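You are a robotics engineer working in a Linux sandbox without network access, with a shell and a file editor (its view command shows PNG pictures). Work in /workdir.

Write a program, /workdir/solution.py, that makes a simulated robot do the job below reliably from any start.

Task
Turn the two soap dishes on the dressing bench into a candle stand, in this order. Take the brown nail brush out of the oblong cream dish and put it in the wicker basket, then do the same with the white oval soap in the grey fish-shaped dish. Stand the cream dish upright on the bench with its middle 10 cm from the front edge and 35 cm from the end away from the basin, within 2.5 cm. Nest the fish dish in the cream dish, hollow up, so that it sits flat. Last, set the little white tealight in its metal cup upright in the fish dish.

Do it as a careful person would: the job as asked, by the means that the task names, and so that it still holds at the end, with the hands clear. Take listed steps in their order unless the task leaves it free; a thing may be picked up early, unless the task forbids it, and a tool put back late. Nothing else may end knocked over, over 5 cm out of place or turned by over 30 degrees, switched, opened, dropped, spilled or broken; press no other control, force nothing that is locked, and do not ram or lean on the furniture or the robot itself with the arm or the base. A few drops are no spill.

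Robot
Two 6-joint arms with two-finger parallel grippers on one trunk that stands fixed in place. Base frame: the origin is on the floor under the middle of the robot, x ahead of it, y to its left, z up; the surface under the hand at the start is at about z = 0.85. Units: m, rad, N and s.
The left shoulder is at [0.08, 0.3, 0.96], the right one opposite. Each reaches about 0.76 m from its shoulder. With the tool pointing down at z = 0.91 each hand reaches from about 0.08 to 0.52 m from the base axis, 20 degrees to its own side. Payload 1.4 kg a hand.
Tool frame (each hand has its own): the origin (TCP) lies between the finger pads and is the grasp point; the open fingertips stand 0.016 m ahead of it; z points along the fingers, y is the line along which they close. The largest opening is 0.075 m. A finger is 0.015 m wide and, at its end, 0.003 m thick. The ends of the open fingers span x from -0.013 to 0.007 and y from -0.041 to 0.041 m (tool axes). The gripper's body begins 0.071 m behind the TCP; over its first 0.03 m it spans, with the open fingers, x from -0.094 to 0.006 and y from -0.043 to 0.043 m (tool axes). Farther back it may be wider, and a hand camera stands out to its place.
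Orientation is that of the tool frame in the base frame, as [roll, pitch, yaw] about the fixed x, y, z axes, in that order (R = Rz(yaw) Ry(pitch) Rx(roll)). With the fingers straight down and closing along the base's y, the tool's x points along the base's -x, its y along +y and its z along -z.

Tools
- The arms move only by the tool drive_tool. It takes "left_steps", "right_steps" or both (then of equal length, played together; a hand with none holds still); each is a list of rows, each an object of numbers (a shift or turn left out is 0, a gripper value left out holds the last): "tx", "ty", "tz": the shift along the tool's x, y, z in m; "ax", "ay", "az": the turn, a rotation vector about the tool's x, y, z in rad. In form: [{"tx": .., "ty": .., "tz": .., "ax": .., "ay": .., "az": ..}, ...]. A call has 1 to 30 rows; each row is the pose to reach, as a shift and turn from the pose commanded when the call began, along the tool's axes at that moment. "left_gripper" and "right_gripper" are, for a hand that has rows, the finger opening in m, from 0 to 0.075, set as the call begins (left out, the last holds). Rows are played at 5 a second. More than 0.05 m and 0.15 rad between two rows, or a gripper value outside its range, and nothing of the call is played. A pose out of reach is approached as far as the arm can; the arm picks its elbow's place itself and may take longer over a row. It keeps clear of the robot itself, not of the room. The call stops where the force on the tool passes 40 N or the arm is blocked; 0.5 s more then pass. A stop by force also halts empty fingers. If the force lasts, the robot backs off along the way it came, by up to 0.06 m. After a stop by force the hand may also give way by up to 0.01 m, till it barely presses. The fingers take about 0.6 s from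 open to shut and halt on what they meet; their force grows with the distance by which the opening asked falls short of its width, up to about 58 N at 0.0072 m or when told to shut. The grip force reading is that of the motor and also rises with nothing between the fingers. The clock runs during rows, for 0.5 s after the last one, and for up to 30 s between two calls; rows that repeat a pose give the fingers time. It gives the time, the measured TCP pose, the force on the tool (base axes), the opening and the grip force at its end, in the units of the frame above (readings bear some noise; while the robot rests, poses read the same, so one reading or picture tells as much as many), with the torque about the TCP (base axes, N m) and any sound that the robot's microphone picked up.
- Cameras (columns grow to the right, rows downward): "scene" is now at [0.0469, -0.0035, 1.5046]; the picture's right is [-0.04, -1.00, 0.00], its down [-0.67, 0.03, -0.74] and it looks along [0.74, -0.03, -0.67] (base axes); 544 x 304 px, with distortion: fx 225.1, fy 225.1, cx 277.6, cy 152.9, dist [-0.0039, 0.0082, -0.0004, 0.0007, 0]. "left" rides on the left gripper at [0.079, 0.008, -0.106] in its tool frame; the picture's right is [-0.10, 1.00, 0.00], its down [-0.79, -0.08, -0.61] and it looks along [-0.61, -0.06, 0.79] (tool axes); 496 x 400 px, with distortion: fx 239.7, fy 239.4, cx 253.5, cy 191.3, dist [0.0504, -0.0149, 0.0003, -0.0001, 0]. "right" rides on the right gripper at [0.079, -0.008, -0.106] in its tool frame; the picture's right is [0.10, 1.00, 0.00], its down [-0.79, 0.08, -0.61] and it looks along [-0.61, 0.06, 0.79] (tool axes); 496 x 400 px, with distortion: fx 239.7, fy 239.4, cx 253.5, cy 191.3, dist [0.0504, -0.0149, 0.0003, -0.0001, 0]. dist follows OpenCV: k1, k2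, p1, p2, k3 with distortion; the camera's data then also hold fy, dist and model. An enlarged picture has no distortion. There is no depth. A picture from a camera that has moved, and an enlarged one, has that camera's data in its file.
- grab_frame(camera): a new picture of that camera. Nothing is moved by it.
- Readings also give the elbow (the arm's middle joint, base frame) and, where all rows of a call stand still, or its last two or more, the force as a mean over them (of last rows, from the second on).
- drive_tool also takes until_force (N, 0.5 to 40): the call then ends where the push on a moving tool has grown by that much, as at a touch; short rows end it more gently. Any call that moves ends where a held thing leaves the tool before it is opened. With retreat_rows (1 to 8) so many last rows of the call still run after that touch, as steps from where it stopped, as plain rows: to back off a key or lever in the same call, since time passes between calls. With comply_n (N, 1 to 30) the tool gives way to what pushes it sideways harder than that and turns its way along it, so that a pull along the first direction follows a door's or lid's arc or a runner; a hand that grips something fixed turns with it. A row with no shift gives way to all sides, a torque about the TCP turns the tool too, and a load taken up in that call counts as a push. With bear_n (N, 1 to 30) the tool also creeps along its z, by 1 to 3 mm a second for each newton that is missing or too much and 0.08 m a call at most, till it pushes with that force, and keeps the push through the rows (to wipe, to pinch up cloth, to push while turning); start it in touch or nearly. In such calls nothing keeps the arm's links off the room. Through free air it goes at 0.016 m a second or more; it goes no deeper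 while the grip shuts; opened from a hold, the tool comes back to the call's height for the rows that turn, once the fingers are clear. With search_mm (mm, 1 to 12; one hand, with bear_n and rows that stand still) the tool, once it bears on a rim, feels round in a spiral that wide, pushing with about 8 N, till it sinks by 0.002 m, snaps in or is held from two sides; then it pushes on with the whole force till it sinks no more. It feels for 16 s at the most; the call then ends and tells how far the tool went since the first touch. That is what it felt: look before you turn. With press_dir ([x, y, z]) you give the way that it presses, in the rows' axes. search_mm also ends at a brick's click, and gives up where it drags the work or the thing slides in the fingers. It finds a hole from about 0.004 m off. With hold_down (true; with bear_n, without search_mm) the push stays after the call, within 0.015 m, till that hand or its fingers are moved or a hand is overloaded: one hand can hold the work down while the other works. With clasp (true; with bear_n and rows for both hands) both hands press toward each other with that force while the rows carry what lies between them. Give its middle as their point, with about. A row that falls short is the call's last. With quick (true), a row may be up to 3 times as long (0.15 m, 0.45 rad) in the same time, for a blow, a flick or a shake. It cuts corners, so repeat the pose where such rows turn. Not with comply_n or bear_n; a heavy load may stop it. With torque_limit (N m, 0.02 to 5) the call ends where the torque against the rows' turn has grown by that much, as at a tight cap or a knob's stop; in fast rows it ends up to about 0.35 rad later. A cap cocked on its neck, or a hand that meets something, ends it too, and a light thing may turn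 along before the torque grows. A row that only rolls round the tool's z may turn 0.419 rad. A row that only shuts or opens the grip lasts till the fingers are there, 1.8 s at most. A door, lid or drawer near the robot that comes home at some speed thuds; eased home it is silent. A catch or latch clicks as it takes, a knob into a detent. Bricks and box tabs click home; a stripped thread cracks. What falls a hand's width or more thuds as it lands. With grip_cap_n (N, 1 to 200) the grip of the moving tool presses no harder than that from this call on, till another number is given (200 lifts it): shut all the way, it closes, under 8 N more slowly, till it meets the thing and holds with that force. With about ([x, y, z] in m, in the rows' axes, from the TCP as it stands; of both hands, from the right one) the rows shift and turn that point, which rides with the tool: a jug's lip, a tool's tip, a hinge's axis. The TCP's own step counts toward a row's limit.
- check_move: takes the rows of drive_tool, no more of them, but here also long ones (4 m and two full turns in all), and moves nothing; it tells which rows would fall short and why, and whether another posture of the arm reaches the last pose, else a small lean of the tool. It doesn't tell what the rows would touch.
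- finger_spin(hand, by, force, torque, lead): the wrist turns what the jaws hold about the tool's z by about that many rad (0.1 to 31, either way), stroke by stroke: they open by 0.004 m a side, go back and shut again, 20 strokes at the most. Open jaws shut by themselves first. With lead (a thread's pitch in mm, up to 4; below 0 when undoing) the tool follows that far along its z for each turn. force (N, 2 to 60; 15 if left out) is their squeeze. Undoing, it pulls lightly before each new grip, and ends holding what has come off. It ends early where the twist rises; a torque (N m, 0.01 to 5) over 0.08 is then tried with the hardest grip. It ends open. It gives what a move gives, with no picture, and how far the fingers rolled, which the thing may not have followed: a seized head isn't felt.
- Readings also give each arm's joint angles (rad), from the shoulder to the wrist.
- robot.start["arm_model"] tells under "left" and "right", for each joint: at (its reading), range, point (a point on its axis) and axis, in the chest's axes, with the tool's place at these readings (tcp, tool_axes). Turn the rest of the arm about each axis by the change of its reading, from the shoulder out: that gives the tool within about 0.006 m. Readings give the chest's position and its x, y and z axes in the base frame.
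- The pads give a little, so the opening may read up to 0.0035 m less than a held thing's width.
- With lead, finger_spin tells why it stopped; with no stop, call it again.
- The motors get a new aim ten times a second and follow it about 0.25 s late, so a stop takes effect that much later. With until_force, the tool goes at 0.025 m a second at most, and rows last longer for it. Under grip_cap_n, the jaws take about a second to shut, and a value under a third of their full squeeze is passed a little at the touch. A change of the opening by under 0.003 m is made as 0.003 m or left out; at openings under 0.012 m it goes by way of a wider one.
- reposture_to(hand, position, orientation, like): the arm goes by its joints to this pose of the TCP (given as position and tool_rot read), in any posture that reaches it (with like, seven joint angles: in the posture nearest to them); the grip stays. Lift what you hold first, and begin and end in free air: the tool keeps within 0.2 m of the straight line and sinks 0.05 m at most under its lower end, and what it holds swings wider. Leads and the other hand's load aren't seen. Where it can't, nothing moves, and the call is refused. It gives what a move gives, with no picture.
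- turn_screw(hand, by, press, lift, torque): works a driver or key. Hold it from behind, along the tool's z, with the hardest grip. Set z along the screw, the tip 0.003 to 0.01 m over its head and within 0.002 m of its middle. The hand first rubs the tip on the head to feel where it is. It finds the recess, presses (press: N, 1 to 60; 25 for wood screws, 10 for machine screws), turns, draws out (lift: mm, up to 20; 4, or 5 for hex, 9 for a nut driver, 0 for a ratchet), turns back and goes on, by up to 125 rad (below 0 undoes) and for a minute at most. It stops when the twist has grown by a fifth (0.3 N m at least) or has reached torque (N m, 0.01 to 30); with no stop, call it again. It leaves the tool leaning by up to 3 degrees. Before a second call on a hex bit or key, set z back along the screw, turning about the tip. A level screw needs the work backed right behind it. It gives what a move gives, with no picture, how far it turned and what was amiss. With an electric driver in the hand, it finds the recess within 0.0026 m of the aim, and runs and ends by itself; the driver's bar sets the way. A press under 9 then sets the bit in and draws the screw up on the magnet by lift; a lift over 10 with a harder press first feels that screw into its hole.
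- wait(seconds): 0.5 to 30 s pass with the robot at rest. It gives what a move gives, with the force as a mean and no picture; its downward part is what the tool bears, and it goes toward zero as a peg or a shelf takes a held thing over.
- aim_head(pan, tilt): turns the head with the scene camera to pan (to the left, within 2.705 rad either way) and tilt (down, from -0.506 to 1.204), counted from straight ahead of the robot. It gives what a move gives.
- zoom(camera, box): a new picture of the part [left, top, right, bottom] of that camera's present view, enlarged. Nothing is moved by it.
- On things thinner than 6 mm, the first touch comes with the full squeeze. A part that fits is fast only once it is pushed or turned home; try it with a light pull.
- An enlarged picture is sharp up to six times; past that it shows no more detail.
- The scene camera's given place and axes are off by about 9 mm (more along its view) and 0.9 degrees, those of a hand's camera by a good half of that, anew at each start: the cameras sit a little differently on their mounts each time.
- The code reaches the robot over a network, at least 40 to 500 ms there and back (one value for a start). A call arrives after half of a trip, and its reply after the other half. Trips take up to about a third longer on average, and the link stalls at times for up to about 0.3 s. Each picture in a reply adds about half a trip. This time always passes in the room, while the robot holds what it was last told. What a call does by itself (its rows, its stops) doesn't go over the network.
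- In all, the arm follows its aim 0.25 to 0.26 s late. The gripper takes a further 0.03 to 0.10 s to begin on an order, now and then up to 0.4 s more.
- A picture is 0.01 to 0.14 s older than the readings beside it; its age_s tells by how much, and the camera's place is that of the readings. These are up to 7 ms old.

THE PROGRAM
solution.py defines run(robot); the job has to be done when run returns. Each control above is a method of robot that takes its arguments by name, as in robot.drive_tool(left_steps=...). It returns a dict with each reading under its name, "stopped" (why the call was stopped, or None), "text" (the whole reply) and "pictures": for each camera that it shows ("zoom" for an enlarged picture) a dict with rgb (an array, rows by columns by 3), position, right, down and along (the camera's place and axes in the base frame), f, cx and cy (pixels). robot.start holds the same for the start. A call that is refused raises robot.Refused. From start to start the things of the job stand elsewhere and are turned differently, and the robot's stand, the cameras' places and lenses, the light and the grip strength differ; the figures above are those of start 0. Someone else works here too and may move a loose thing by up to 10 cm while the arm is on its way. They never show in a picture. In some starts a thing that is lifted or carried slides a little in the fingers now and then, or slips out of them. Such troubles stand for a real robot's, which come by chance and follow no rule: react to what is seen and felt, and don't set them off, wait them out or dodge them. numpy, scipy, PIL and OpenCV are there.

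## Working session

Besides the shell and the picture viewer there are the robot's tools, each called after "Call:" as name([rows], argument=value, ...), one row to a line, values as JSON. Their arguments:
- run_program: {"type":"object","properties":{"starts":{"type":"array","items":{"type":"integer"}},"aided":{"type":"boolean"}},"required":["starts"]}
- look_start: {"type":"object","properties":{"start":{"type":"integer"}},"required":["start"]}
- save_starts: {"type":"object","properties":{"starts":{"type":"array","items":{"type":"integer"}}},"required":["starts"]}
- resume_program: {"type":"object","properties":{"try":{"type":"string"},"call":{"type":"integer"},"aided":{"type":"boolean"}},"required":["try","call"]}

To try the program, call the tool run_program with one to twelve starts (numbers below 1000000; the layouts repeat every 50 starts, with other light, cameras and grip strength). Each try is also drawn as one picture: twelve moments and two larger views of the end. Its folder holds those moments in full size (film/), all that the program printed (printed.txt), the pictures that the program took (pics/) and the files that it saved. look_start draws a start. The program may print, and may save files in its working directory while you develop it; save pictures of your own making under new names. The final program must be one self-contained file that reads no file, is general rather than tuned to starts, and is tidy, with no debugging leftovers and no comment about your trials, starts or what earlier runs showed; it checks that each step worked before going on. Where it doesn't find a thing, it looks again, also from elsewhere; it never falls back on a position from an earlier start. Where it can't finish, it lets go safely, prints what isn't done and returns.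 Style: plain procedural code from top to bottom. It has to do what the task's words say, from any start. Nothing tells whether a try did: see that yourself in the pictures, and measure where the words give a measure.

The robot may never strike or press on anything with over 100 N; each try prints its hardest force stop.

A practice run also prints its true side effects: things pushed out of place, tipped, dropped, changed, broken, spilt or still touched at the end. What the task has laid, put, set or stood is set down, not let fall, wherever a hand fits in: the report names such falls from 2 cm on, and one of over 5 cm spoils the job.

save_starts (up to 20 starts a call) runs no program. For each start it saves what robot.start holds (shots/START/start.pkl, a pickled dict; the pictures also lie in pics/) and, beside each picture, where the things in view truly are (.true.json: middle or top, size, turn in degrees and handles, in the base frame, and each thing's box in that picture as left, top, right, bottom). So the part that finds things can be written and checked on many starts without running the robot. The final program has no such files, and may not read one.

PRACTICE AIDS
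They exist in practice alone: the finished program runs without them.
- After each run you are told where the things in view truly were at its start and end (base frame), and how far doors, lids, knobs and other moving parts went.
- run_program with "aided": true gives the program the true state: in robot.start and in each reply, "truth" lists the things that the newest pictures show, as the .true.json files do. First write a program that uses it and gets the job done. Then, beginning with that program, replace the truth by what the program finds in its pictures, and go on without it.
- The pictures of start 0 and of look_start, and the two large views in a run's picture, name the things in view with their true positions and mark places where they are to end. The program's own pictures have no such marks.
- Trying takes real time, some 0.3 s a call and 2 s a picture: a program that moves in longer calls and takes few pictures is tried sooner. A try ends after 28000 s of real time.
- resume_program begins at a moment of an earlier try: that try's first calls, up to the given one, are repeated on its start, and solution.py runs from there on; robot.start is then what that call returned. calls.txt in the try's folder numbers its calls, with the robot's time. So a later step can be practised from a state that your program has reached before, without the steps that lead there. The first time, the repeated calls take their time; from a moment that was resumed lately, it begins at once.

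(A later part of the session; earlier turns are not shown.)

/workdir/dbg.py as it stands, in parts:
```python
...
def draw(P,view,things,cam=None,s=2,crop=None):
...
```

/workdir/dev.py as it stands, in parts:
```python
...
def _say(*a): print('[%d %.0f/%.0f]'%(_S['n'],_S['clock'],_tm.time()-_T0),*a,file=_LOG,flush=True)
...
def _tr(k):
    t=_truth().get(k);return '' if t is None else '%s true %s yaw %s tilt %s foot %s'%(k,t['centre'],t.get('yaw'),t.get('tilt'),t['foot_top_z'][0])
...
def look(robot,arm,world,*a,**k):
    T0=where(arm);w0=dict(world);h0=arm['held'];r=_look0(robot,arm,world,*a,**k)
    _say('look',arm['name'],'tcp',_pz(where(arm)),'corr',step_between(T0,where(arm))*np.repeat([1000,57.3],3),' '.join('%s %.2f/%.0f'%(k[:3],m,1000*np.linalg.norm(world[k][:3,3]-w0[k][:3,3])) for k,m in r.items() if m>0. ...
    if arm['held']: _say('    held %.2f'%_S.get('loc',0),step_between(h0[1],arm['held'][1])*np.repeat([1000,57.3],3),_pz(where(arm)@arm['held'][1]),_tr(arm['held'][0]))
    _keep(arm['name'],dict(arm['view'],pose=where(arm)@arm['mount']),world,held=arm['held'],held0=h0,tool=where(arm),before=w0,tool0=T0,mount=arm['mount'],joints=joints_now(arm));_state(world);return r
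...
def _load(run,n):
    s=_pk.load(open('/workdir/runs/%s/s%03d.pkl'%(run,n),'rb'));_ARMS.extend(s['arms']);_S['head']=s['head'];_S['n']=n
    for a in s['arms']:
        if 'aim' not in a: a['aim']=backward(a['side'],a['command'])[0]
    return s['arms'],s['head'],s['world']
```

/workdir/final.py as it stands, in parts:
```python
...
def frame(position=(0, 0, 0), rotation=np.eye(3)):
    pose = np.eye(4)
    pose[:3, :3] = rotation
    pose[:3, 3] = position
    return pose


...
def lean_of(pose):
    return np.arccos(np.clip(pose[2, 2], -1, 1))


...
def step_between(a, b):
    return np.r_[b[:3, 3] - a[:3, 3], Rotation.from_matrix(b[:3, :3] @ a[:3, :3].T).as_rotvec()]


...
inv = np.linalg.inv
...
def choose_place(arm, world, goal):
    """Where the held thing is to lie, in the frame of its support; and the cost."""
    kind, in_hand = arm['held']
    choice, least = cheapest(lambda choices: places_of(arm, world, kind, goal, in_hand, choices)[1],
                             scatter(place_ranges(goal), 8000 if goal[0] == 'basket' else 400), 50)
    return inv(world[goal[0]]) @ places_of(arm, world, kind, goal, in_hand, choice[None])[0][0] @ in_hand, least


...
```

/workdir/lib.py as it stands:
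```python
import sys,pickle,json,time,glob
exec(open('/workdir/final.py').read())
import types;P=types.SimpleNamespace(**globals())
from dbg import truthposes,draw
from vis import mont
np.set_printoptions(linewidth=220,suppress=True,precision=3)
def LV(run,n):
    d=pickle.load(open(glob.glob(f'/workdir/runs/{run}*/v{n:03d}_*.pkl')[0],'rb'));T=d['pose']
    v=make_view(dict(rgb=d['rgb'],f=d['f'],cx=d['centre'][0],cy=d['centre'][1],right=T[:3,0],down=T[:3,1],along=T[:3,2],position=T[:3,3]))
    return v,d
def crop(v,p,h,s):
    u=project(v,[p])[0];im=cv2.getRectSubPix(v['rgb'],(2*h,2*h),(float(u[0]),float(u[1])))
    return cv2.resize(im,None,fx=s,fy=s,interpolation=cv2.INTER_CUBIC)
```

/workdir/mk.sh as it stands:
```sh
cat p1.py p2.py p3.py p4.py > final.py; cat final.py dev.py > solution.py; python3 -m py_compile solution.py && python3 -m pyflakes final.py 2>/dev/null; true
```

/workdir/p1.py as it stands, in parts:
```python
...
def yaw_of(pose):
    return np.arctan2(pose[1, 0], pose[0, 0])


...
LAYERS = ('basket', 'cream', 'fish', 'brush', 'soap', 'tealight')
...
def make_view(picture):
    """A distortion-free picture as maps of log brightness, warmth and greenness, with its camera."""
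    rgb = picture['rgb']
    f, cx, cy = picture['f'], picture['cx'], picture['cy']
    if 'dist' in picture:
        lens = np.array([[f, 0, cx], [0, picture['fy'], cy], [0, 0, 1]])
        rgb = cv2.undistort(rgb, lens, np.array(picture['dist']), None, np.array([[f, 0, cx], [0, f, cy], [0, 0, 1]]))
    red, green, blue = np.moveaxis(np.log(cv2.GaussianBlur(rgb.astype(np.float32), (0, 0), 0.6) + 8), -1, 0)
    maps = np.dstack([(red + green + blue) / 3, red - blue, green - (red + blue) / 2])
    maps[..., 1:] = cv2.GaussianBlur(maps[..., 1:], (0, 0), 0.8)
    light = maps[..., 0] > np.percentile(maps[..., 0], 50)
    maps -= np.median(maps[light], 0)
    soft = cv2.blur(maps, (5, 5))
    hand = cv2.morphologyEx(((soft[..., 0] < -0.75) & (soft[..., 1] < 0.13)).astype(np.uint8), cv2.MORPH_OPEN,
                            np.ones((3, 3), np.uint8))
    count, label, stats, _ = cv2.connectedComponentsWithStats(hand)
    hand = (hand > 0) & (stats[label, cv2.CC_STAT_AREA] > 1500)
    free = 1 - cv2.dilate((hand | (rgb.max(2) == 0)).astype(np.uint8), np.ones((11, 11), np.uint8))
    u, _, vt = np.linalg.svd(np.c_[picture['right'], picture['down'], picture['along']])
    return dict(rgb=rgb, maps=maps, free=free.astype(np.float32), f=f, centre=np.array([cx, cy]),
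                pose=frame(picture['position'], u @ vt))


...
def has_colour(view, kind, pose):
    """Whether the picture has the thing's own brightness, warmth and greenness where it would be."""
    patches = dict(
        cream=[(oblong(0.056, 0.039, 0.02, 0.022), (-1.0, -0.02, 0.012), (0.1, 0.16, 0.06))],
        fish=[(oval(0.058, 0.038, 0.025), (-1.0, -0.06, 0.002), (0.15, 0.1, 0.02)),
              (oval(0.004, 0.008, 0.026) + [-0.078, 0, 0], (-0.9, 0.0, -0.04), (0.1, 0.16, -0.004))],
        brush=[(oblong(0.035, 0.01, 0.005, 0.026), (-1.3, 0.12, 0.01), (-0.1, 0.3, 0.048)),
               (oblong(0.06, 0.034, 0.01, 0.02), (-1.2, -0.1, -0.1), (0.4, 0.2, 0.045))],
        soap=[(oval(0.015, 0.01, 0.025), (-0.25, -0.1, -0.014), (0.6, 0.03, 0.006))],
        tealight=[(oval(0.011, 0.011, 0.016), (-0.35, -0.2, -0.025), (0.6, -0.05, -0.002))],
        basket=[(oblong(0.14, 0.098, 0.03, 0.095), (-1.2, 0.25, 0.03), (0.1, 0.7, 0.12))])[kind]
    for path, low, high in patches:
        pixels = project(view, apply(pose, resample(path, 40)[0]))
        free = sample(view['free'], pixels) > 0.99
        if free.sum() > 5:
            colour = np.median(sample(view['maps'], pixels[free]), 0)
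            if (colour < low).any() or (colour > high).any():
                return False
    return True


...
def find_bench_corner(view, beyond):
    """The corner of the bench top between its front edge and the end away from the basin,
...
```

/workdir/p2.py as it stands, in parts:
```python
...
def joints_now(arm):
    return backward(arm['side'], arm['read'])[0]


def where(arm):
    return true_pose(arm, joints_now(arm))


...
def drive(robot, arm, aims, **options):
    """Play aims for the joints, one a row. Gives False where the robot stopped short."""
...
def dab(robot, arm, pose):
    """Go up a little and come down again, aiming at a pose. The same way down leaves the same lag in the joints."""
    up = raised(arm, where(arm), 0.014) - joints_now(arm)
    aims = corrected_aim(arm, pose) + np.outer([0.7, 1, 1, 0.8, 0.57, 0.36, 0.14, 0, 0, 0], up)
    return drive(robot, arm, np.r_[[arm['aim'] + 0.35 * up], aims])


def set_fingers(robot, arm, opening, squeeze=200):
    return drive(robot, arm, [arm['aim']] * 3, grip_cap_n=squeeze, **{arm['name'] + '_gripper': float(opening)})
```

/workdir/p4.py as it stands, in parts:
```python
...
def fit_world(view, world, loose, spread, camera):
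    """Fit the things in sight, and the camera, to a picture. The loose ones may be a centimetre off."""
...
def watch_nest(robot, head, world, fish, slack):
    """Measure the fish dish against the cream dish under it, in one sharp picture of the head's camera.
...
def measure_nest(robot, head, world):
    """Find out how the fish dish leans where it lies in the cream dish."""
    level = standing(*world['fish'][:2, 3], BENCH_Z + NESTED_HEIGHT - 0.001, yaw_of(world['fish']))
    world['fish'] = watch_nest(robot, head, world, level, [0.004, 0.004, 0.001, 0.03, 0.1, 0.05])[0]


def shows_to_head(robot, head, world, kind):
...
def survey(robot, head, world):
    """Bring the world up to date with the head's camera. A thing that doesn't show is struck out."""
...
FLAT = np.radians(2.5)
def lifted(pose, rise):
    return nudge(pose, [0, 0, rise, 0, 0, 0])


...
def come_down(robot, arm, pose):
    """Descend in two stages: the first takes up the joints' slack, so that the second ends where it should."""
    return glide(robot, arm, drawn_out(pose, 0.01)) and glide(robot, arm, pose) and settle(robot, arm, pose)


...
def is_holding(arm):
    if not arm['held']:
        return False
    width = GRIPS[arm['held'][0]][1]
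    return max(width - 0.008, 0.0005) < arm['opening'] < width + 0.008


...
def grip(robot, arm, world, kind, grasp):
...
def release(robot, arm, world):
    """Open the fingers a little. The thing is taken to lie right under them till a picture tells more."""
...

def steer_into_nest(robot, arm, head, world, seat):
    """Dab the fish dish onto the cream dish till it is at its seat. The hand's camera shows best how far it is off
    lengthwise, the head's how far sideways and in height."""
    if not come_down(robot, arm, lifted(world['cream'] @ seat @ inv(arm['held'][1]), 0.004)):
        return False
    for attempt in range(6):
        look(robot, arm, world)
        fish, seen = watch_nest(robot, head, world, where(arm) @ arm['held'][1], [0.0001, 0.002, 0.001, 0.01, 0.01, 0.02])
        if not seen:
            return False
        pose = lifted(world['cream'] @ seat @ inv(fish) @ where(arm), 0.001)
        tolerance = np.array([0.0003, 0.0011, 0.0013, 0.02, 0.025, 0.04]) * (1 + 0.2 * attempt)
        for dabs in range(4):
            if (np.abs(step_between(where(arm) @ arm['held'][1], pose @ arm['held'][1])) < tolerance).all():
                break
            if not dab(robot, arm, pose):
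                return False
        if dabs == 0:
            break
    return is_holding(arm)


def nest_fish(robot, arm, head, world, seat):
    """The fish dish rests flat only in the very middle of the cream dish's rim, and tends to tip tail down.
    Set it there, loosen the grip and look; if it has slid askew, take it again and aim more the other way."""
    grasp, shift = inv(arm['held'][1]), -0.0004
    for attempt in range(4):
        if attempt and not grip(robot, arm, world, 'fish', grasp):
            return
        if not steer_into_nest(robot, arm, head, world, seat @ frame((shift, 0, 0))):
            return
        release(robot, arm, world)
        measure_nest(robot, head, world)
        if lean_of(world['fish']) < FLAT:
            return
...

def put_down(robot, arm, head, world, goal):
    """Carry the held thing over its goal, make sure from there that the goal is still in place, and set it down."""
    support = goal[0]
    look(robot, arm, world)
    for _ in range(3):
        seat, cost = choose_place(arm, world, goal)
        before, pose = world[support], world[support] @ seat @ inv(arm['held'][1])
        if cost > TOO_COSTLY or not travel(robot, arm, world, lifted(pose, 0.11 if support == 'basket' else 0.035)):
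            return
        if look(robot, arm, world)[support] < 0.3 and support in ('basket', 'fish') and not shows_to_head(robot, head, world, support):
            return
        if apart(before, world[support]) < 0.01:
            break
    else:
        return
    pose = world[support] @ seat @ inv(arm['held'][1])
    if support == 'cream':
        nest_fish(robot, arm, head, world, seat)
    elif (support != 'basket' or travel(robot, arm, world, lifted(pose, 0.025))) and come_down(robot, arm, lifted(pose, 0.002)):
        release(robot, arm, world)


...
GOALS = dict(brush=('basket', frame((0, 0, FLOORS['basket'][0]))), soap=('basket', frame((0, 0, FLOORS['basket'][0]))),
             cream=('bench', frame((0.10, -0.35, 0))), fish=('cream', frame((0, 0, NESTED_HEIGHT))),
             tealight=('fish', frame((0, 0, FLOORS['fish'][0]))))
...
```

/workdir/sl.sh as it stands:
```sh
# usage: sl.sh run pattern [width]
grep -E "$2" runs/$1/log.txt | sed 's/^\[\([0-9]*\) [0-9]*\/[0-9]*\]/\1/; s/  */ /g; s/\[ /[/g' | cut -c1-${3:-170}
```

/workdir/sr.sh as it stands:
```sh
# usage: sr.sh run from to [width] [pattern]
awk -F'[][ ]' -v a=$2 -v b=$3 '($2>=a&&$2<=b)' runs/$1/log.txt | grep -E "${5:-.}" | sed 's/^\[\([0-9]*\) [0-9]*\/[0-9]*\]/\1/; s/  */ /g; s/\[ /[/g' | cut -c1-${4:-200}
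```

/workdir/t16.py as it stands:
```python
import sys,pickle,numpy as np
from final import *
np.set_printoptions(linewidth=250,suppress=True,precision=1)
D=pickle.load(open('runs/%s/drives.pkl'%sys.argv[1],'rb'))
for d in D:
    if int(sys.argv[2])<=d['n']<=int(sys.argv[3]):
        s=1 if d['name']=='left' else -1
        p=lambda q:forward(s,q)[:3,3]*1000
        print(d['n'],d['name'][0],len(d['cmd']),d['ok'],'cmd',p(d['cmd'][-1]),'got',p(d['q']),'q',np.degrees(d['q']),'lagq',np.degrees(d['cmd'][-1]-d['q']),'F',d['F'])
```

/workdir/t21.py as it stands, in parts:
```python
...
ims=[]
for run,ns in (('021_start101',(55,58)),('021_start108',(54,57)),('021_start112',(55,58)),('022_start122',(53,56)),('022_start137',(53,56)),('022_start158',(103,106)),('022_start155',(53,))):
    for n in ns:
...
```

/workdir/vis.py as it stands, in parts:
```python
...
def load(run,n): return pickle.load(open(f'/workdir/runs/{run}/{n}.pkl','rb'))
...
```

```bash
cd /workdir && export OMP_NUM_THREADS=1 OPENBLAS_NUM_THREADS=1; python3 - <<'E'
def sub(f,*pairs):
    s=open(f).read()
    for a,b in pairs:
        assert s.count(a)==1,(f,a,s.count(a))
        s=s.replace(a,b)
    open(f,'w').write(s)
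open('sub.py','w').write('''def sub(f,*pairs):
    s=open(f).read()
    for a,b in pairs:
        assert s.count(a)==1,(f,a,s.count(a))
        s=s.replace(a,b)
    open(f,'w').write(s)
''')
sub('p1.py',("    maps -= np.median(maps[light], 0)\n","    maps -= np.median(maps[light], 0)\n    glare = np.clip((np.median(rgb[light], 0).max() - 215) / 30, 0, 1)\n"),
("return dict(rgb=rgb, maps=maps, free","return dict(rgb=rgb, maps=maps, glare=glare, free"),
('''greenness where it would be."""''','''greenness where it would be.
    An overexposed picture tells colours less well."""'''),
("if (colour < low).any() or (colour > high).any():","if (np.maximum(low - colour, colour - high) > view['glare'] * np.array([0.1, 0.07, 0.04])).any():"))
E
sh mk.sh; cat > t23.py <<'E'
from lib import *
import lib
def pz(T): return '(%.0f %.0f y%.0f)'%(*(T[:2,3]*1000),np.degrees(yaw_of(T)))
def LG(run,n,g):
    d=pickle.load(open(glob.glob(f'/workdir/runs/{run}*/v{n:03d}_*.pkl')[0],'rb'));T=d['pose']
    return make_view(dict(rgb=np.clip(d['rgb']*np.array(g),0,255).astype(np.uint8),f=d['f'],cx=d['centre'][0],cy=d['centre'][1],right=T[:3,0],down=T[:3,1],along=T[:3,2],position=T[:3,3])),d
if __name__=='__main__':
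  for run,n,g in [('022_start158',9,1),('022_start158',121,1),('022_start137',9,1.2),('022_start137',9,1.35),('022_start137',9,1.45),('022_start122',186,1.35),('022_start155',9,1.3),('021_start101',9,1.35),('021_start101',9,0.6),('021_start101',9,(1.4,1.25,1.1))]:
    W={};v,d=LG(run,n,g)
    lib.head_view=lambda r,h:v;lib.watch_nest=lambda r,h,w,f,s:(f,1)
    survey(None,{},W);M=fit_world(v,W,LAYERS,None,v['pose'])[3] if W else {};c=find_bench_corner(v,0.27)
    print(run[-3:],n,g,np.median(v['rgb'][200:300,300:700].reshape(-1,3),0),' '.join(k[:3]+pz(T)+'%.2f'%M.get(k,[0])[0] for k,T in W.items()),c is not None and pz(c))
E
python3 t23.py
```

```text
158 9 1 [252. 240. 209.] bas(684 72 y91)0.77 cre(497 -70 y-179)0.88 fis(493 210 y1)0.80 bru(497 -69 y-179)0.78 soa(493 210 y0)0.98 tea(517 -272 y-0)0.97 (380 419 y1)
158 121 1 [253. 248. 214.] bas(690 74 y91)0.80 cre(501 -68 y1)0.65 fis(497 211 y1)0.75 soa(689 33 y6)0.00 tea(521 -271 y-0)0.97 (384 421 y1)
137 9 1.2 [202. 192. 172.] bas(683 79 y98)0.58 cre(464 -66 y0)0.66 fis(463 209 y1)0.78 bru(463 -66 y0)0.85 soa(462 209 y-179)0.94 tea(500 -284 y0)0.95 (353 415 y0)
137 9 1.35 [228. 216. 194.] bas(683 79 y98)0.59 cre(464 -66 y0)0.66 fis(463 209 y1)0.78 bru(463 -66 y0)0.85 soa(462 209 y-179)0.94 tea(500 -284 y0)0.95 (353 415 y0)
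137 9 1.45 [245. 232. 208.] bas(683 79 y98)0.59 cre(464 -66 y0)0.65 fis(463 209 y1)0.78 bru(463 -66 y0)0.85 soa(462 209 y-179)0.94 tea(500 -284 y0)0.95 (353 415 y0)
122 186 1.35 [195. 167. 147.] bas(631 103 y91)0.79 fis(382 110 y-1)0.76 soa(621 54 y15)0.00 tea(390 115 y0)0.67 cre(382 109 y-0)0.78 (279 459 y1)
155 9 1.3 [188. 158. 126.] bas(613 41 y84)0.60 cre(402 -95 y180)0.85 fis(402 182 y-0)0.75 bru(402 -95 y180)0.86 soa(401 182 y179)0.90 tea(484 -307 y0)0.97 (292 389 y-0)
101 9 1.35 [232. 214. 197.] bas(685 107 y90)0.39 cre(503 -35 y0)0.55 fis(500 237 y-0)0.74 bru(502 -34 y0)0.80 soa(499 238 y1)0.83 tea(565 -165 y-0)0.95 (388 441 y1)
101 9 0.6 [103.  95.  87.] bas(685 107 y90)0.39 cre(502 -35 y0)0.55 fis(500 237 y-0)0.73 bru(502 -34 y0)0.80 soa(499 238 y1)0.82 tea(565 -165 y-0)0.94 (388 441 y1)
101 9 (1.4, 1.25, 1.1) [240. 198. 160.] bas(685 107 y90)0.39 cre(503 -35 y0)0.55 fis(500 237 y-0)0.73 bru(502 -34 y0)0.81 soa(499 238 y1)0.83 tea(565 -165 y-0)0.94 (388 442 y1)
```

```bash
cd /workdir && export OMP_NUM_THREADS=1 OPENBLAS_NUM_THREADS=1; sh sr.sh 022_start137 116 226 140 'watch|RELE|PICK|down' | sed 's/True //; s/was .* now//'; python3 t16.py 022_start137 117 146 | cut -c1-150 | sed 's/True //; s/  */ /g'
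```

```text
117 down left (447.8 109.0 899.4 y-178 l158.9) miss [0.1 1.3 -0.9 0.1 -0.1 -0.1] lag [0.4 -5.1 1.4] F [0.3, 0.2, 0.2]
119 watch 0.75  [-1. -1. 17.1] [0.7 -0.2 0.1] true [-1. -2. 16.] t1 y0.0
123 watch 0.74  [-0.8 -0.9 16.3] [0.7 0.2 0.6] true [0. -2. 15.] t1 y0.0
129 watch 0.70  [0.8 -0.4 17.1] [0.1 0.1 -0.6] true [1. -1. 16.] t1 y-1.0
132 watch 0.75  [-1.6 0. 17. ] [-0.1 0.5 -0.6] true [1. -1. 15.] t1 y-1.0
135 watch 0.71  [0.2 -0.6 17.4] [-0.3 0.2 -0. ] true [1. -1. 16.] t2 y1.0
141 watch 0.73  [-1.7 1.3 17.1] [-0.2 0.6 0.9] true [0. 1. 15.] t2 y2.0
146 RELEASE 0.0173
147 watch 0.55  [7. 4.1 8.4] [2.5 -7.7 -1.3] true [6. -1. 13.] t6 y6.0
149 down left (452.1 111.3 889.9 y180 l156.6) miss [-0.2 -0. -1. -0. 0.1 0. ] lag [0.5 -1. 4.5] F [3.5, -0.3, -0.1]
150 PICK fish 0.0068
153 down left (447.6 108.4 899.4 y-178 l158.9) miss [0. 0.6 -0.3 0.3 0.2 -0.1] lag [6.4 -9.1 10.6] F [-5.0, 1.2, -4.4]
155 watch 0.47  [-3.4 1.6 19.1] [-1.5 4. -1.8] true [5. 0. 12.] t4 y2.0
161 watch 0.72  [-3.5 -0.1 19.6] [-0.6 1.8 0.8] true [5. 0. 12.] t3 y1.0
167 watch 0.68  [-0.2 -0.1 17.3] [-1. -0.7 0.5] true [5. -1. 13.] t3 y2.0
173 watch 0.70  [-1.2 -0. 18.9] [0. -0.8 0.3] true [5. -1. 13.] t2 y2.0
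177 watch 0.57  [-1.9 0.6 19.1] [0.2 -1.8 -1. ] true [5. -1. 12.] t2 y2.0
182 watch 0.71  [1. -1.1 16.9] [-2.6 -2.5 -1.2] true [5. 0. 13.] t5 y2.0
187 RELEASE 0.0207
188 watch 0.68  [3.4 1.2 12.4] [2.7 -2.8 2.3] true [5. 0. 13.] t5 y2.0
190 down left (448.7 105.4 894.5 y-175 l159.8) miss [-0.5 0.4 0.2 0. 0.4 0. ] lag [1.3 -0.6 5.5] F [4.3, -0.4, -0.7]
191 PICK fish 0.0034
194 down left (447.1 105.9 899.4 y-177 l158.9) miss [-0. 0.9 -0.5 0.1 0.1 -0.1] lag [1.8 -5.6 2.3] F [-0.9, 0.2, -0.6]
196 watch 0.71  [0. 1.3 20. ] [0.1 -1.6 -0.5] true [0. 1. 20.] t2 y0.0
202 watch 0.64  [0.5 -0.8 14.5] [-0.4 -0.3 1.5] true [-1. -2. 16.] t2 y1.0
206 watch 0.67  [-1.1 0.8 14.9] [0.1 -0.2 0.4] true [-3. -1. 17.] t1 y0.0
207 RELEASE 0.0177
208 watch 0.75  [-4.8 0. 12.2] [0.6 4.8 0. ] true [-5. -1. 13.] t5 y0.0
211 down left (443.3 104.8 893.2 y-177 l161.0) miss [0. 0.6 -1.3 -0.2 0.6 -0.3] lag [-0.9 -1.9 -4.5] F [-2.6, 1.8, 1.1]
212 PICK fish 0.0037
216 down left (444.7 105.1 899.4 y-177 l158.9) miss [-1. 0.6 -0.5 0.4 -0.2 -0. ] lag [4.5 -6.3 13.7] F [0.5, -0.3, -3.2]
218 watch 0.68  [-0.9 0.7 17.5] [0.3 -0.9 0.2] true [-3. -1. 20.] t1 y-1.0
224 watch 0.70  [-0.8 0.3 17. ] [0.6 -0.5 0.7] true [-3. -2. 20.] t1 y-1.0
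225 RELEASE 0.0177
226 watch 0.77  [-4.7 -1.1 12.2] [-0.5 4.8 -0.8] true [-5. -2. 13.] t5 y-1.0
117 l 5 cmd [449.1 96.4 902.9] got [448.7 101.5 901.5] q [18.4 32.5 83. 48.8 72.5 22.2] lagq [ 0.1 0.1 -0.1 -0.5 -1.3 0.8] F [0.3, 0.2, 0.2]
120 l 11 cmd [449.8 97.8 901.3] got [448.9 102. 901.1] q [18.3 32.6 82.8 49. 72.5 22.4] lagq [-0.1 0.2 0.2 -0.9 -1.5 0.5] F [-1.5, 0.1, 0.7
121 l 11 cmd [450.6 98.5 900.6] got [449.6 102.1 900.5] q [18.2 32.8 82.7 48.9 72.5 22.4] lagq [-0.2 0.1 0.3 -1. -1.6 0.4] F [-0.8, -0.3, -0
124 l 11 cmd [451.3 99.8 899.8] got [450.9 102.9 900.5] q [17.8 32.9 82.7 48.6 71.7 22.3] lagq [ 0. 0.1 0.3 -0.8 -1. 0.2] F [0.8, -0.8, 0.7
125 l 11 cmd [451.1 100.4 899.2] got [449.6 103.4 899.3] q [17.8 32.9 83.1 48.6 71.7 22. ] lagq [-0. 0.2 0.1 -0.8 -1. 0.2] F [-0.6, -1.5, 0.
126 l 11 cmd [452. 100.6 899.7] got [449.6 103.2 899.3] q [17.8 32.9 83.1 48.6 71.7 22. ] lagq [-0.1 0.1 0. -0.9 -0.9 -0. ] F [2.9, 0.1, 1.8]
127 l 11 cmd [453. 101. 900.3] got [451.5 103.6 900.5] q [17.7 32.9 82.7 48.6 71.6 21.6] lagq [-0. 0. 0.3 -1. -0.8 0.3] F [0.9, -1.1, 0.1
130 l 11 cmd [451.5 101.4 899.1] got [450.1 104. 899.4] q [17.7 32.9 82.9 48.7 71.6 21.6] lagq [-0.1 0. 0.4 -1. -0.8 0.4] F [2.8, -0.9, 1.3
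133 l 11 cmd [451.9 101.4 898.3] got [451.1 103.4 900.1] q [17.7 33. 82.6 48.7 71.5 21.9] lagq [-0. -0. 0.7 -1.2 -0.6 0.3] F [1.3, 0.1, 1.9]
136 l 11 cmd [451.2 101.8 897. ] got [449.8 104. 899. ] q [17.7 33. 82.9 48.8 71.5 21.9] lagq [ 0. 0. 0.6 -1.3 -0.4 0.3] F [1.5, -0.8, 1.4
137 l 11 cmd [452. 101.8 897.2] got [451.8 103.3 899.8] q [17.7 32.9 82.9 48.2 71.5 21.8] lagq [ 0. 0.1 0.5 -0.9 -0.4 0.2] F [2.8, -1.2, 2.5
138 l 11 cmd [450.9 102.4 896.4] got [449.8 103.6 898.8] q [17.7 33.1 82.9 48.7 71.4 21.8] lagq [ 0. -0. 0.7 -1.2 -0.1 0.3] F [2.8, -0.9, 1.3
139 l 11 cmd [451.7 102.8 896.8] got [449.8 104.9 898.9] q [17.6 32.9 83.2 48.6 71.5 21.9] lagq [ 0.2 0.1 0.4 -1.2 -0. 0.2] F [3.7, -1.2, 3.6
142 l 11 cmd [453.1 101.4 895.9] got [453.5 103.6 900.2] q [17.8 32.9 82.7 48.1 72.1 21.7] lagq [ 0.1 0.3 0.7 -1.1 -0.5 0.1] F [2.4, 0.1, 2.2]
143 l 11 cmd [451. 101.3 893.9] got [452. 103.4 898.6] q [17.8 33. 83. 48. 71.7 21.4] lagq [ 0.2 0.3 0.7 -0.9 -0.2 0.2] F [1.6, -0.2, 1.8
144 l 11 cmd [450.4 101.3 893.5] got [450.3 103.7 898.2] q [17.8 32.9 83.2 48.3 71.6 21.4] lagq [ 0.3 0.4 0.6 -1.1 -0. 0. ] F [3.6, 0.1, 2.7]
145 l 11 cmd [451.4 101.2 893.5] got [452.2 103.2 899. ] q [17.9 33. 82.9 48.1 72. 21.1] lagq [ 0.1 0.4 0.8 -1.1 -0.4 0.2] F [2.0, -0.1, 2.5
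146 l 3 cmd [451.4 101.2 893.5] got [452. 102.8 899.1] q [17.9 33. 82.9 48. 71.6 21.1] lagq [ 0.2 0.4 0.7 -1. 0. 0.3] F [1.3, -0.4, 1.4]
```

```bash
cd /workdir && export OMP_NUM_THREADS=1 OPENBLAS_NUM_THREADS=1; cp p4.py old/p4_v4.py; python3 - <<'E'
from sub import sub
sub('p2.py',("def set_fingers(",'''def jiggle(robot, arm):
    """Swing the arm from side to side about its upright joint, less and less."""
    aims = np.tile(arm['aim'], (30, 1))
    aims[:, 0] = joints_now(arm)[0] + np.repeat(np.linspace(0.024, 0, 15) * (-1) ** np.arange(15), 2)
    return drive(robot, arm, aims)


def set_fingers('''))
s=open('p4.py').read()
i=s.index('def steer_into_nest');j=s.index('def put_down')
s=s[:i]+'''def steer_into_nest(robot, arm, head, world, seat):
    """Bring the fish dish to just above its seat in the cream dish. The hand's camera shows best how far it is off
    lengthwise, the head's how far sideways and in height."""
    if not come_down(robot, arm, lifted(world['cream'] @ seat @ inv(arm['held'][1]), 0.005)):
        return False
    for _ in range(4):
        look(robot, arm, world)
        fish, seen = watch_nest(robot, head, world, where(arm) @ arm['held'][1], [0.0001, 0.002, 0.001, 0.01, 0.01, 0.02])
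        if not seen:
            return False
        aim = lifted(world['cream'] @ seat, 0.003)
        if (np.abs(step_between(fish, aim)) < [0.002, 0.0015, 0.0012, 0.025, 0.02, 0.05]).all():
            break
        if not dab(robot, arm, aim @ inv(fish) @ where(arm)):
            return False
    return is_holding(arm)


def nest_fish(robot, arm, head, world, seat):
    """The fish dish rests flat only in the very middle of the cream dish's rim, and a jiggle nudges that rim under it.
    Then loosen the grip and look; if it has slid askew, take it again."""
    grasp = inv(arm['held'][1])
    for attempt in range(3):
        if attempt and not grip(robot, arm, world, 'fish', grasp):
            return
        if not steer_into_nest(robot, arm, head, world, seat) or not jiggle(robot, arm):
            return
        release(robot, arm, world)
        measure_nest(robot, head, world)
        if lean_of(world['fish']) < FLAT:
            return


'''+s[j:]
open('p4.py','w').write(s)
sub('p4.py',("""    world['fish'] = watch_nest(robot, head, world, level, [0.004, 0.004, 0.001, 0.03, 0.1, 0.05])[0]
""","""    world['fish'] = watch_nest(robot, head, world, level, [0.004, 0.004, 0.001, 0.03, 0.1, 0.05])[0]
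    world['fish'][2, 3] = level[2, 3]
"""))
E
cat > e2.py <<'E'
def _run0(robot):
    arms,head,world=_load('022_start137',115);arm=arms[0]
    seat=choose_place(arm,world,GOALS['fish'])[0];grasp=inv(arm['held'][1])
    for i,shift in enumerate((0,0.0015,-0.0015,0,0.0015,-0.0015,0,0.001)):
        if i and not grip(robot,arm,world,'fish',grasp): return
        _say('SHIFT',shift,np.degrees(joints_now(arm)))
        if not steer_into_nest(robot,arm,head,world,seat@frame((shift,0,0))): return
        q=joints_now(arm);T=where(arm);jiggle(robot,arm);_say('JIG',np.degrees(joints_now(arm)-q),step_between(T,where(arm))[:3]*1000)
        release(robot,arm,world);measure_nest(robot,head,world);_say('CREAM',_tr('cream'))
E
sh mk.sh; cat final.py dev.py e2.py > solution.py; ls runs/022_start137/s11*; sh sr.sh 022_start137 110 117 100
```

```text
runs/022_start137/s112.pkl
runs/022_start137/s115.pkl
runs/022_start137/s118.pkl
110 shut 0.0034 36.4
110 PICK fish True 0.0034
112 look left tcp (452.6 250.2 890.3 y-176 l158.8) corr [1.3 0.1 0.6 0.4 -0.3 -0. ] bas 0.73/1 cre 0
112 held 0.77 [-0.2 -0.3 -2. 1.3 1.1 0.6] (455.0 206.3 859.9 y-0 l2.3) fish true [0.446, 0.2, 0.873]
115 look left tcp (447.4 111.8 932.9 y-179 l159.8) corr [-0.4 -0.1 1.4 -0.1 -0.1 0.3] bas 0.58/2 cre
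115 held 0.85 [-0.1 0.4 -0.7 -0.5 -0.2 -0.1] (449.5 69.4 901.8 y-2 l1.0) fish true [0.439, 0.062, 0.
117 down left True (447.8 109.0 899.4 y-178 l158.9) miss [0.1 1.3 -0.9 0.1 -0.1 -0.1] lag [0.4 -5.1 
```

Call:
resume_program(try="022_start137", call=115, aided=true)

```text
start 137: the program ran to its end; ended at 485 s after 149 calls; force stops 0; side effects: none; picture: runs/024_start137/film.png
truly, at the start (base frame, m): worn nail brush middle [0.46, -0.08, 0.876], turned 180.0 degrees; guest basket top [0.681, 0.065, 0.858], turned 98.0 degrees; guest soap middle [0.46, 0.2, 0.871], turned -180.0 degrees; soap dish middle [0.46, -0.08, 0.862], turned 180.0 degrees; dressing bench top top [0.74, -0.36, 0.85], turned -180.0 degrees; fish soap dish middle [0.449, 0.2, 0.865], turned 180.0 degrees; soap dish top [0.46, -0.08, 0.86], turned 180.0 degrees; tealight middle [0.496, -0.304, 0.858], turned 155.0 degrees; spa dish top [0.46, 0.2, 0.854], turned 180.0 degrees; bench top left drawer middle [0.574, 0.171, 0.634], slid to 0.0 (shut 0.0, open 0.43); guest basket middle [0.681, 0.065, 0.9], turned 98.0 degrees; comb middle [0.74, -0.49, 0.852], turned 174.0 degrees; face cloth middle [0.789, -0.266, 0.853], its own corners [[0.947, -0.111, 0.853], [0.645, -0.108, 0.853], [0.637, -0.412, 0.853], [0.939, -0.414, 0.853]], 100% lying open; hairbrush middle [0.75, -0.591, 0.87], turned -168.0 degrees; linen cupboard left door middle [0.384, -0.205, 0.449], turned to 0.0 degrees (shut 0.0, open 100.0)
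truly, at the end (base frame, m): worn nail brush middle [0.648, 0.12, 0.871], turned -175.0 degrees; guest basket top [0.681, 0.065, 0.858], turned 98.0 degrees; guest soap middle [0.677, 0.013, 0.875], turned -164.0 degrees; soap dish middle [0.449, 0.055, 0.862], turned -179.0 degrees; dressing bench top top [0.74, -0.36, 0.85], turned -180.0 degrees; fish soap dish middle [0.438, 0.052, 0.879], turned 179.0 degrees; soap dish top [0.449, 0.055, 0.86], turned -179.0 degrees; tealight middle [0.496, -0.304, 0.858], turned 155.0 degrees; spa dish top [0.449, 0.052, 0.869], turned 179.0 degrees; guest basket middle [0.681, 0.065, 0.9], turned 98.0 degrees; bench top left drawer middle [0.574, 0.171, 0.634], slid to 0.0 (shut 0.0, open 0.43)
truly, parts that move: bench top left drawer slides from 0 (shut) to 430 (open) mm: 0 at the start, 0 to 0 on the way, 0 at the end; linen cupboard left door turns from 0 (shut) to 100 (open) degrees: 0 at the start, 0 to 0 on the way, 0 at the end; towel warmer door turns from 0 (shut) to 110 (open) degrees: 0 at the start, 0 to 0 on the way, 0 at the end
```

```bash
cd /workdir; ls runs | tail -4; sh sl.sh 024_start137 'SHIFT|JIG|watch|CREAM|PICK|!!|Trace|Error|end ' 170 | sed 's/True //; s/was .* now//; s/CREAM cream true//; s/foot.*//'
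```

```text
022_start137
022_start155
022_start158
024_start137
115 SHIFT 0 [18.5 31.5 76.3 56.7 73.3 21.7]
119 watch 0.68  [-1. -0.7 17.9] [0.8 0.1 1.1] true [-1. -2. 17.] t1 y0.0
120 JIG [-0.1 0.3 0. -0. -0.5 0.2] [-0.6 -0.8 -2. ]
122 watch 0.68  [-0.4 -0.9 14.4] [-0.4 0.5 1.6] true [0. -1. 15.] t1 y0.0
122  [0.45, 0.059, 0.862] yaw 179.0 tilt 0 
126 PICK fish 0.0037
126 SHIFT 0.0015 [18.1 32.2 84.8 46.9 72. 24.6]
134 watch 0.72  [3.7 0.5 20.8] [0.2 0. -0.9] true [4. 0. 20.] t1 y-1.0
137 watch 0.71  [-2. 1.4 19.6] [0.6 1.4 -1.2] true [-1. 1. 18.] t1 y-1.0
140 watch 0.69  [1. 0.4 17.7] [0.4 0.8 -0.1] true [1. 0. 17.] t1 y0.0
141 JIG [-0.1 0.5 -0.2 -0. -0.3 0.2] [0.4 -0.4 -2.3]
143 watch 0.74  [-0.2 0.1 14.2] [0.4 1.1 0.1] true [-1. -1. 15.] t2 y0.0
143  [0.453, 0.058, 0.862] yaw -180.0 tilt 0 
148 PICK fish 0.0037
148 SHIFT -0.0015 [18.8 33.6 82.2 48.8 72.6 23.3]
154 watch 0.72  [-2.6 0.2 18.2] [0.6 0.6 -0.7] true [-3. -1. 18.] t1 y-1.0
155 JIG [-0.1 0. -0.3 0.1 0. -0.2] [1.4 0.9 0.9]
157 watch 0.77  [-4.7 -0.3 12. ] [0.2 4.9 -0.7] true [-5. -1. 13.] t5 y-2.0
157  [0.452, 0.058, 0.862] yaw 180.0 tilt 0 
161 PICK fish 0.0041
161 SHIFT 0 [18.4 37.7 76.4 55. 70.9 22.3]
166 watch 0.67  [-1.4 2.1 24.2] [2.2 -2.4 -0.7] true [-1. 2. 23.] t3 y0.0
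169 watch 0.72  [2.3 0.2 26.3] [2.1 -3.2 2. ] true [2. -1. 26.] t3 y0.0
172 watch 0.70  [1.3 -0.7 19.8] [1.5 -2.1 2.2] true [1. -3. 19.] t2 y0.0
175 watch 0.70  [2. -0.3 17.9] [1.3 -1.6 1.6] true [2. -2. 17.] t2 y-1.0
177 JIG [-0.1 0. 0.6 -0.9 -0.8 -0.2] [-0. -1.6 -2. ]
179 watch 0.69  [3.2 -1.3 13.7] [-0.4 -2.9 1.2] true [3. -2. 14.] t5 y1.0
179  [0.45, 0.058, 0.862] yaw 177.0 tilt 0 
186 PICK fish 0.0034
186 SHIFT 0.0015 [19.3 30.6 87.8 41.8 73.2 23.9]
190 watch 0.67  [4.6 1.5 21.4] [0.1 -2. -0.8] true [6. 1. 20.] t3 y0.0
193 watch 0.69  [2.6 1.3 20.4] [0.1 -1.3 -0.7] true [4. 1. 19.] t2 y0.0
196 watch 0.69  [2.3 0.7 18.6] [0.2 -0.8 -0.1] true [3. 1. 18.] t2 y1.0
197 JIG [-0.3 0.3 0.3 -0.2 -0.8 0.1] [-0.7 -0.1 -2.6]
199 watch 0.69  [4.8 0.9 12.8] [1.4 -3.4 0.9] true [7. -1. 13.] t6 y0.0
199  [0.45, 0.054, 0.862] yaw 180.0 tilt 0 
202 PICK fish 0.0034
202 SHIFT -0.0015 [20. 30.5 86.9 43.1 74.9 24.3]
209 watch 0.71  [0.5 -1.1 16.3] [0.3 -1.1 0.8] true [1. -3. 16.] t2 y-1.0
212 watch 0.69  [-0. -0.4 15.5] [0.4 -0.9 0.5] true [-1. -2. 18.] t1 y-1.0
215 watch 0.70  [-0.9 -0.5 16.2] [0.2 -1. -0.6] true [-3. -2. 19.] t1 y-1.0
218 watch 0.68  [-1.1 -0.3 18. ] [-0. -1. 0.7] true [-3. -2. 21.] t2 y-1.0
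219 JIG [-0.1 0. 0.6 -0.5 -0.2 -0.1] [-1.1 0.2 -2.8]
221 watch 0.74  [-5.6 -0.1 12.1] [-0.2 5.1 -0.8] true [-6. -1. 13.] t5 y-1.0
221  [0.45, 0.054, 0.862] yaw -180.0 tilt 0 
225 PICK fish 0.0034
225 SHIFT 0 [18.3 37.9 75.8 56.7 70. 22.3]
230 watch 0.71  [0.9 -0. 21.6] [0.6 -1.9 1.4] true [0. -2. 23.] t2 y0.0
233 watch 0.69  [2.4 -0.6 24.6] [0.3 -2.4 2.5] true [1. -3. 26.] t3 y0.0
236 watch 0.70  [2.1 -0.6 23.1] [0.4 -2.5 1.7] true [1. -3. 24.] t3 y-1.0
239 watch 0.69  [0.7 -1.5 18.1] [0.4 -1.5 0.8] true [0. -4. 19.] t2 y-1.0
241 JIG [-0.1 0.4 -0.2 0. -0.7 -0.4] [-0.1 -0.8 -1.8]
243 watch 0.71  [4.3 0.6 13. ] [1.3 -3.2 -0. ] true [6. -2. 13.] t6 y-2.0
243  [0.448, 0.055, 0.862] yaw -180.0 tilt 0 
246 PICK fish 0.0034
246 SHIFT 0.001 [19.4 31.4 85.2 45.1 73.7 23.3]
251 watch 0.73  [2.5 0.8 16.4] [0.6 -1.5 -0.8] true [2. 0. 17.] t2 y-2.0
254 watch 0.67  [5.2 -0.1 21.2] [0.3 -2. 1.1] true [4. -2. 22.] t2 y-2.0
257 watch 0.69  [3. -0.3 17.7] [0.3 -1.3 1. ] true [2. -2. 19.] t2 y-2.0
260 watch 0.71  [0.2 -1.6 17.9] [-0.2 -0.8 0.6] true [0. -3. 19.] t2 y-2.0
262 JIG [-0.1 0.1 0.8 -0.7 -0.4 -0.2] [-1.3 -0. -3.9]
264 watch 0.72  [0.4 -1.1 14.3] [-0.4 -0.5 0.1] true [0. -3. 15.] t2 y-2.0
264  [0.449, 0.055, 0.862] yaw -179.0 tilt 0 
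264 end 667s real cpu 49 MB 157
```

```bash
cd /workdir && export OMP_NUM_THREADS=1 OPENBLAS_NUM_THREADS=1; sh sr.sh 022_start155 96 290 175 'watch|RELE|PICK|tealight true|MOVE tea' | sed 's/True //; s/was .* now//'; sh sr.sh 022_start155 172 190 260 'down|cre \[';  python3 t16.py 022_start155 172 181 | cut -c1-170 | sed 's/True //; s/  */ /g'; for r in 022_start122 022_start137; do sh sl.sh $r watch | tail -2 | sed 's/True //; s/was .* now//'; done
```

```text
96 PICK fish 0.0034
106 watch 0.75  [0.8 -1.9 15.5] [0.3 -0. 0.5] true [0. -2. 17.] t1 y0.0
110 watch 0.75  [-1.2 -1.5 15.3] [0.4 0.5 0.2] true [-2. -3. 16.] t1 y0.0
113 watch 0.74  [-0.4 -1.7 14.8] [0.2 0.3 0. ] true [-1. -3. 16.] t1 y-1.0
119 watch 0.77  [-0.2 -0.4 14.9] [0.1 0.3 -0.3] true [-1. -1. 16.] t1 y-1.0
120 RELEASE 0.0175
121 watch 0.81  [-4.6 -0.6 12.1] [-1. 5.1 -1.1] true [-5. -2. 13.] t5 y-1.0
128 PICK fish 0.0034
132 watch 0.77  [-1.3 2. 16.6] [0.5 0.2 -0.6] true [-1. 2. 17.] t1 y0.0
138 watch 0.77  [0.4 0.8 14.5] [0.9 0.2 -0.2] true [0. 1. 15.] t0 y0.0
139 RELEASE 0.0175
140 watch 0.77  [0.3 0.6 14.2] [0.8 0.2 -0.4] true [0. 1. 15.] t0 y0.0
150 watch 0.78  [-1.3 0.5 14.4] [0.3 1.5 -0.5] true [0. 1. 15.] t0 y0.0
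150 MOVE tealight right fish [0.0, 0.0] 0.49
166 PICK tealight 0.0372
168 held 0.80 [0.5 0.3 -1. -0. -0.1 -0. ] (455.3 -241.3 860.0 y-0 l1.3) tealight true [0.465, -0.234, 0.868] yaw 20.0 tilt 1 foot 0.859
171 held 0.61 [4.6 -1. -2.2 0.2 -1.1 -0.1] (377.1 29.1 896.7 y75 l2.3) tealight true [0.384, 0.046, 0.897] yaw 96.0 tilt 2 foot 0.888
178 RELEASE 0.0513
188 watch 0.76  [0.6 0.7 13. ] [-4.2 0.8 -0.5] true [0. 0. 15.] t7 y0.0
188 MOVE tealight left bench [0.1, -0.19] 0.76
199 PICK tealight 0.0372
201 held 0.68 [-1.7 0.1 -0.6 0. 0.1 -0. ] (380.6 54.0 880.4 y79 l1.8) tealight true [0.389, 0.061, 0.89] yaw 101.0 tilt 7 foot 0.879
205 held 0.70 [0.5 -0.3 0.5 -0. 0.2 0. ] (395.3 211.2 895.0 y-113 l1.3) tealight true [0.405, 0.222, 0.904] yaw -91.0 tilt 6 foot 0.893
208 RELEASE 0.0513
218 watch 0.74  [-0. 1. 12.5] [-4. 1.6 -0.3] true [0. 0. 15.] t7 y-1.0
228 PICK fish 0.0034
239 watch 0.79  [0.2 -0. 20.1] [-0. -0.1 -1.5] true [1. 0. 20.] t1 y-2.0
245 watch 0.78  [-0.2 -0.6 15.1] [-0.3 -0. -0.9] true [0. -1. 15.] t1 y-1.0
246 RELEASE 0.0175
247 watch 0.77  [-0.3 0. 14.4] [0.5 0.4 -0.6] true [0. -1. 15.] t1 y-1.0
256 watch 0.77  [0.1 -0.8 14.7] [0.2 -0.1 -1.4] true [0. -1. 15.] t1 y-1.0
256 MOVE tealight left fish [0.0, 0.0] 0.62
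268 PICK tealight 0.0372
270 held 0.74 [-0.6 -1. -0.3 -0. 0. 0. ] (394.2 211.6 861.1 y-114 l1.4) tealight true [0.402, 0.223, 0.871] yaw -92.0 tilt 1 foot 0.862
273 held 0.69 [0.3 0.8 0.4 0. 0.1 -0. ] (388.4 44.1 915.8 y-116 l0.7) tealight true [0.395, 0.053, 0.924] yaw -93.0 tilt 1 foot 0.915
276 RELEASE 0.0509
287 watch 0.73  [-1. -0.8 14.4] [0.1 1.1 -1.4] true [0. -1. 15.] t1 y-1.0
177 down right True (383.1 43.4 888.8 y-90 l164.9) miss [0. 1.7 1.2 0.2 0. 0.3] lag [1.4 -0.8 -19.3] F [-0.1, -0.8, 6.5]
188 cre [0.39, 0.049, 0.862] y177.0 t0 | fis [0.38, 0.051, 0.88] y177.0 t7 | bru [0.606, 0.124, 0.871] y173.0 t0 | soa [0.683, -0.032, 0.875] y-86.0 t0 | tea [0.389, 0.06, 0.876] y100.0 t7
172 r 7 cmd [394.8 59.8 905.5] got [395.3 56.4 911.6] q [ 47.4 49.7 48.2 71.1 80.9 -47.3] lagq [ 0.2 1.4 -1.2 0.3 -0.3 -0.4] F [-1.4, -2.3, 0.1]
173 r 6 cmd [393.6 62.9 885.9] got [393.4 59.7 897.4] q [ 47.8 51.4 48.3 70.4 80.8 -47.5] lagq [ 0.2 1.9 -0.8 -0.3 -0. -0.1] F [-0.3, -1.4, 3.3]
174 r 3 cmd [394.4 62.6 880.7] got [393.4 60.1 896.4] q [ 47.9 51.3 48.8 69.9 80.8 -47.5] lagq [ 0.1 2.6 -1.2 -0.2 -0. -0. ] F [2.1, 1.6, 5.4]
175 r 3 cmd [395.5 62.4 880.3] got [393.8 60.4 896.1] q [ 47.8 52.3 47. 71.1 80.8 -47.4] lagq [ 0. 1.6 0.6 -1.7 0.1 -0. ] F [-5.5, -6.2, 2.0]
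176 r 3 cmd [395.9 61.5 876.4] got [394.5 60.6 894.6] q [ 47.7 52.1 47.8 70.4 80.7 -47.3] lagq [ 0. 2.2 0.1 -1.1 0.3 -0. ] F [0.2, 0.7, 5.4]
177 r 3 cmd [395.7 60.5 874. ] got [394.3 61.3 893.3] q [ 47.9 52.2 47.9 70.2 80.9 -47.3] lagq [-0.1 2.3 0.1 -0.9 0.2 -0. ] F [-0.1, -0.8, 6.5]
178 r 3 cmd [395.7 60.5 874. ] got [394.2 61. 889.2] q [ 47.8 52.8 47.7 70.2 80.8 -47.3] lagq [-0.1 1.7 0.3 -1. 0.3 -0. ] F [-4.4, -4.3, 3.1]
179 r 6 cmd [396.8 60.7 890. ] got [394.3 60.5 892.8] q [ 47.8 54.4 43.9 73.4 80.9 -47.3] lagq [-0.1 0.9 -1. 0.2 0.2 -0.1] F [-4.8, -4.5, -1.4]
180 r 6 cmd [396.9 60.2 919.8] got [394.3 60.1 921.7] q [ 47.8 57.3 31.7 82.8 80.9 -47.4] lagq [-0.1 0.8 -1. 0.2 0.2 -0.1] F [-4.1, -3.9, -0.9]
158 watch 0.77  [0.2 0.5 14.6] [0.9 0.1 -0.4] true [0. 0. 15.] t1 y0.0
186 watch 0.79  [0.1 0.4 14.7] [0.7 0.2 -0.5] true [0. 0. 15.] t1 y0.0
402 watch 0.75  [-0. 0.5 14.5] [0.7 0.1 -1. ] true [0. 0. 15.] t0 y-1.0
430 watch 0.75  [-0. 0.5 14.6] [0.8 0.1 -1.2] true [0. 0. 15.] t0 y-1.0
```

```bash
cd /workdir && export OMP_NUM_THREADS=1 OPENBLAS_NUM_THREADS=1; cat > t24.py <<'E'
from lib import *
ims=[]
for run,ns in (('022_start155',(168,171,201,205)),('021_start101',(182,185)),('021_start112',(174,177)),('021_start108',(404,407))):
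    for n in ns:
        v,d=LV(run,n);v['pose']=d['mount'];v['free'][:]=1
        im=draw(P,v,[d['held']],s=2,crop=((0,0,0.005),55));cv2.putText(im,'%s %d'%(run[-3:],n),(2,12),0,0.45,(255,0,0),1);ims.append(im)
cv2.imwrite('o.png',np.vstack([np.hstack(ims[i:i+5]) for i in range(0,len(ims),5)])[...,::-1])
E
python3 t24.py
```

```text
(no output)
```

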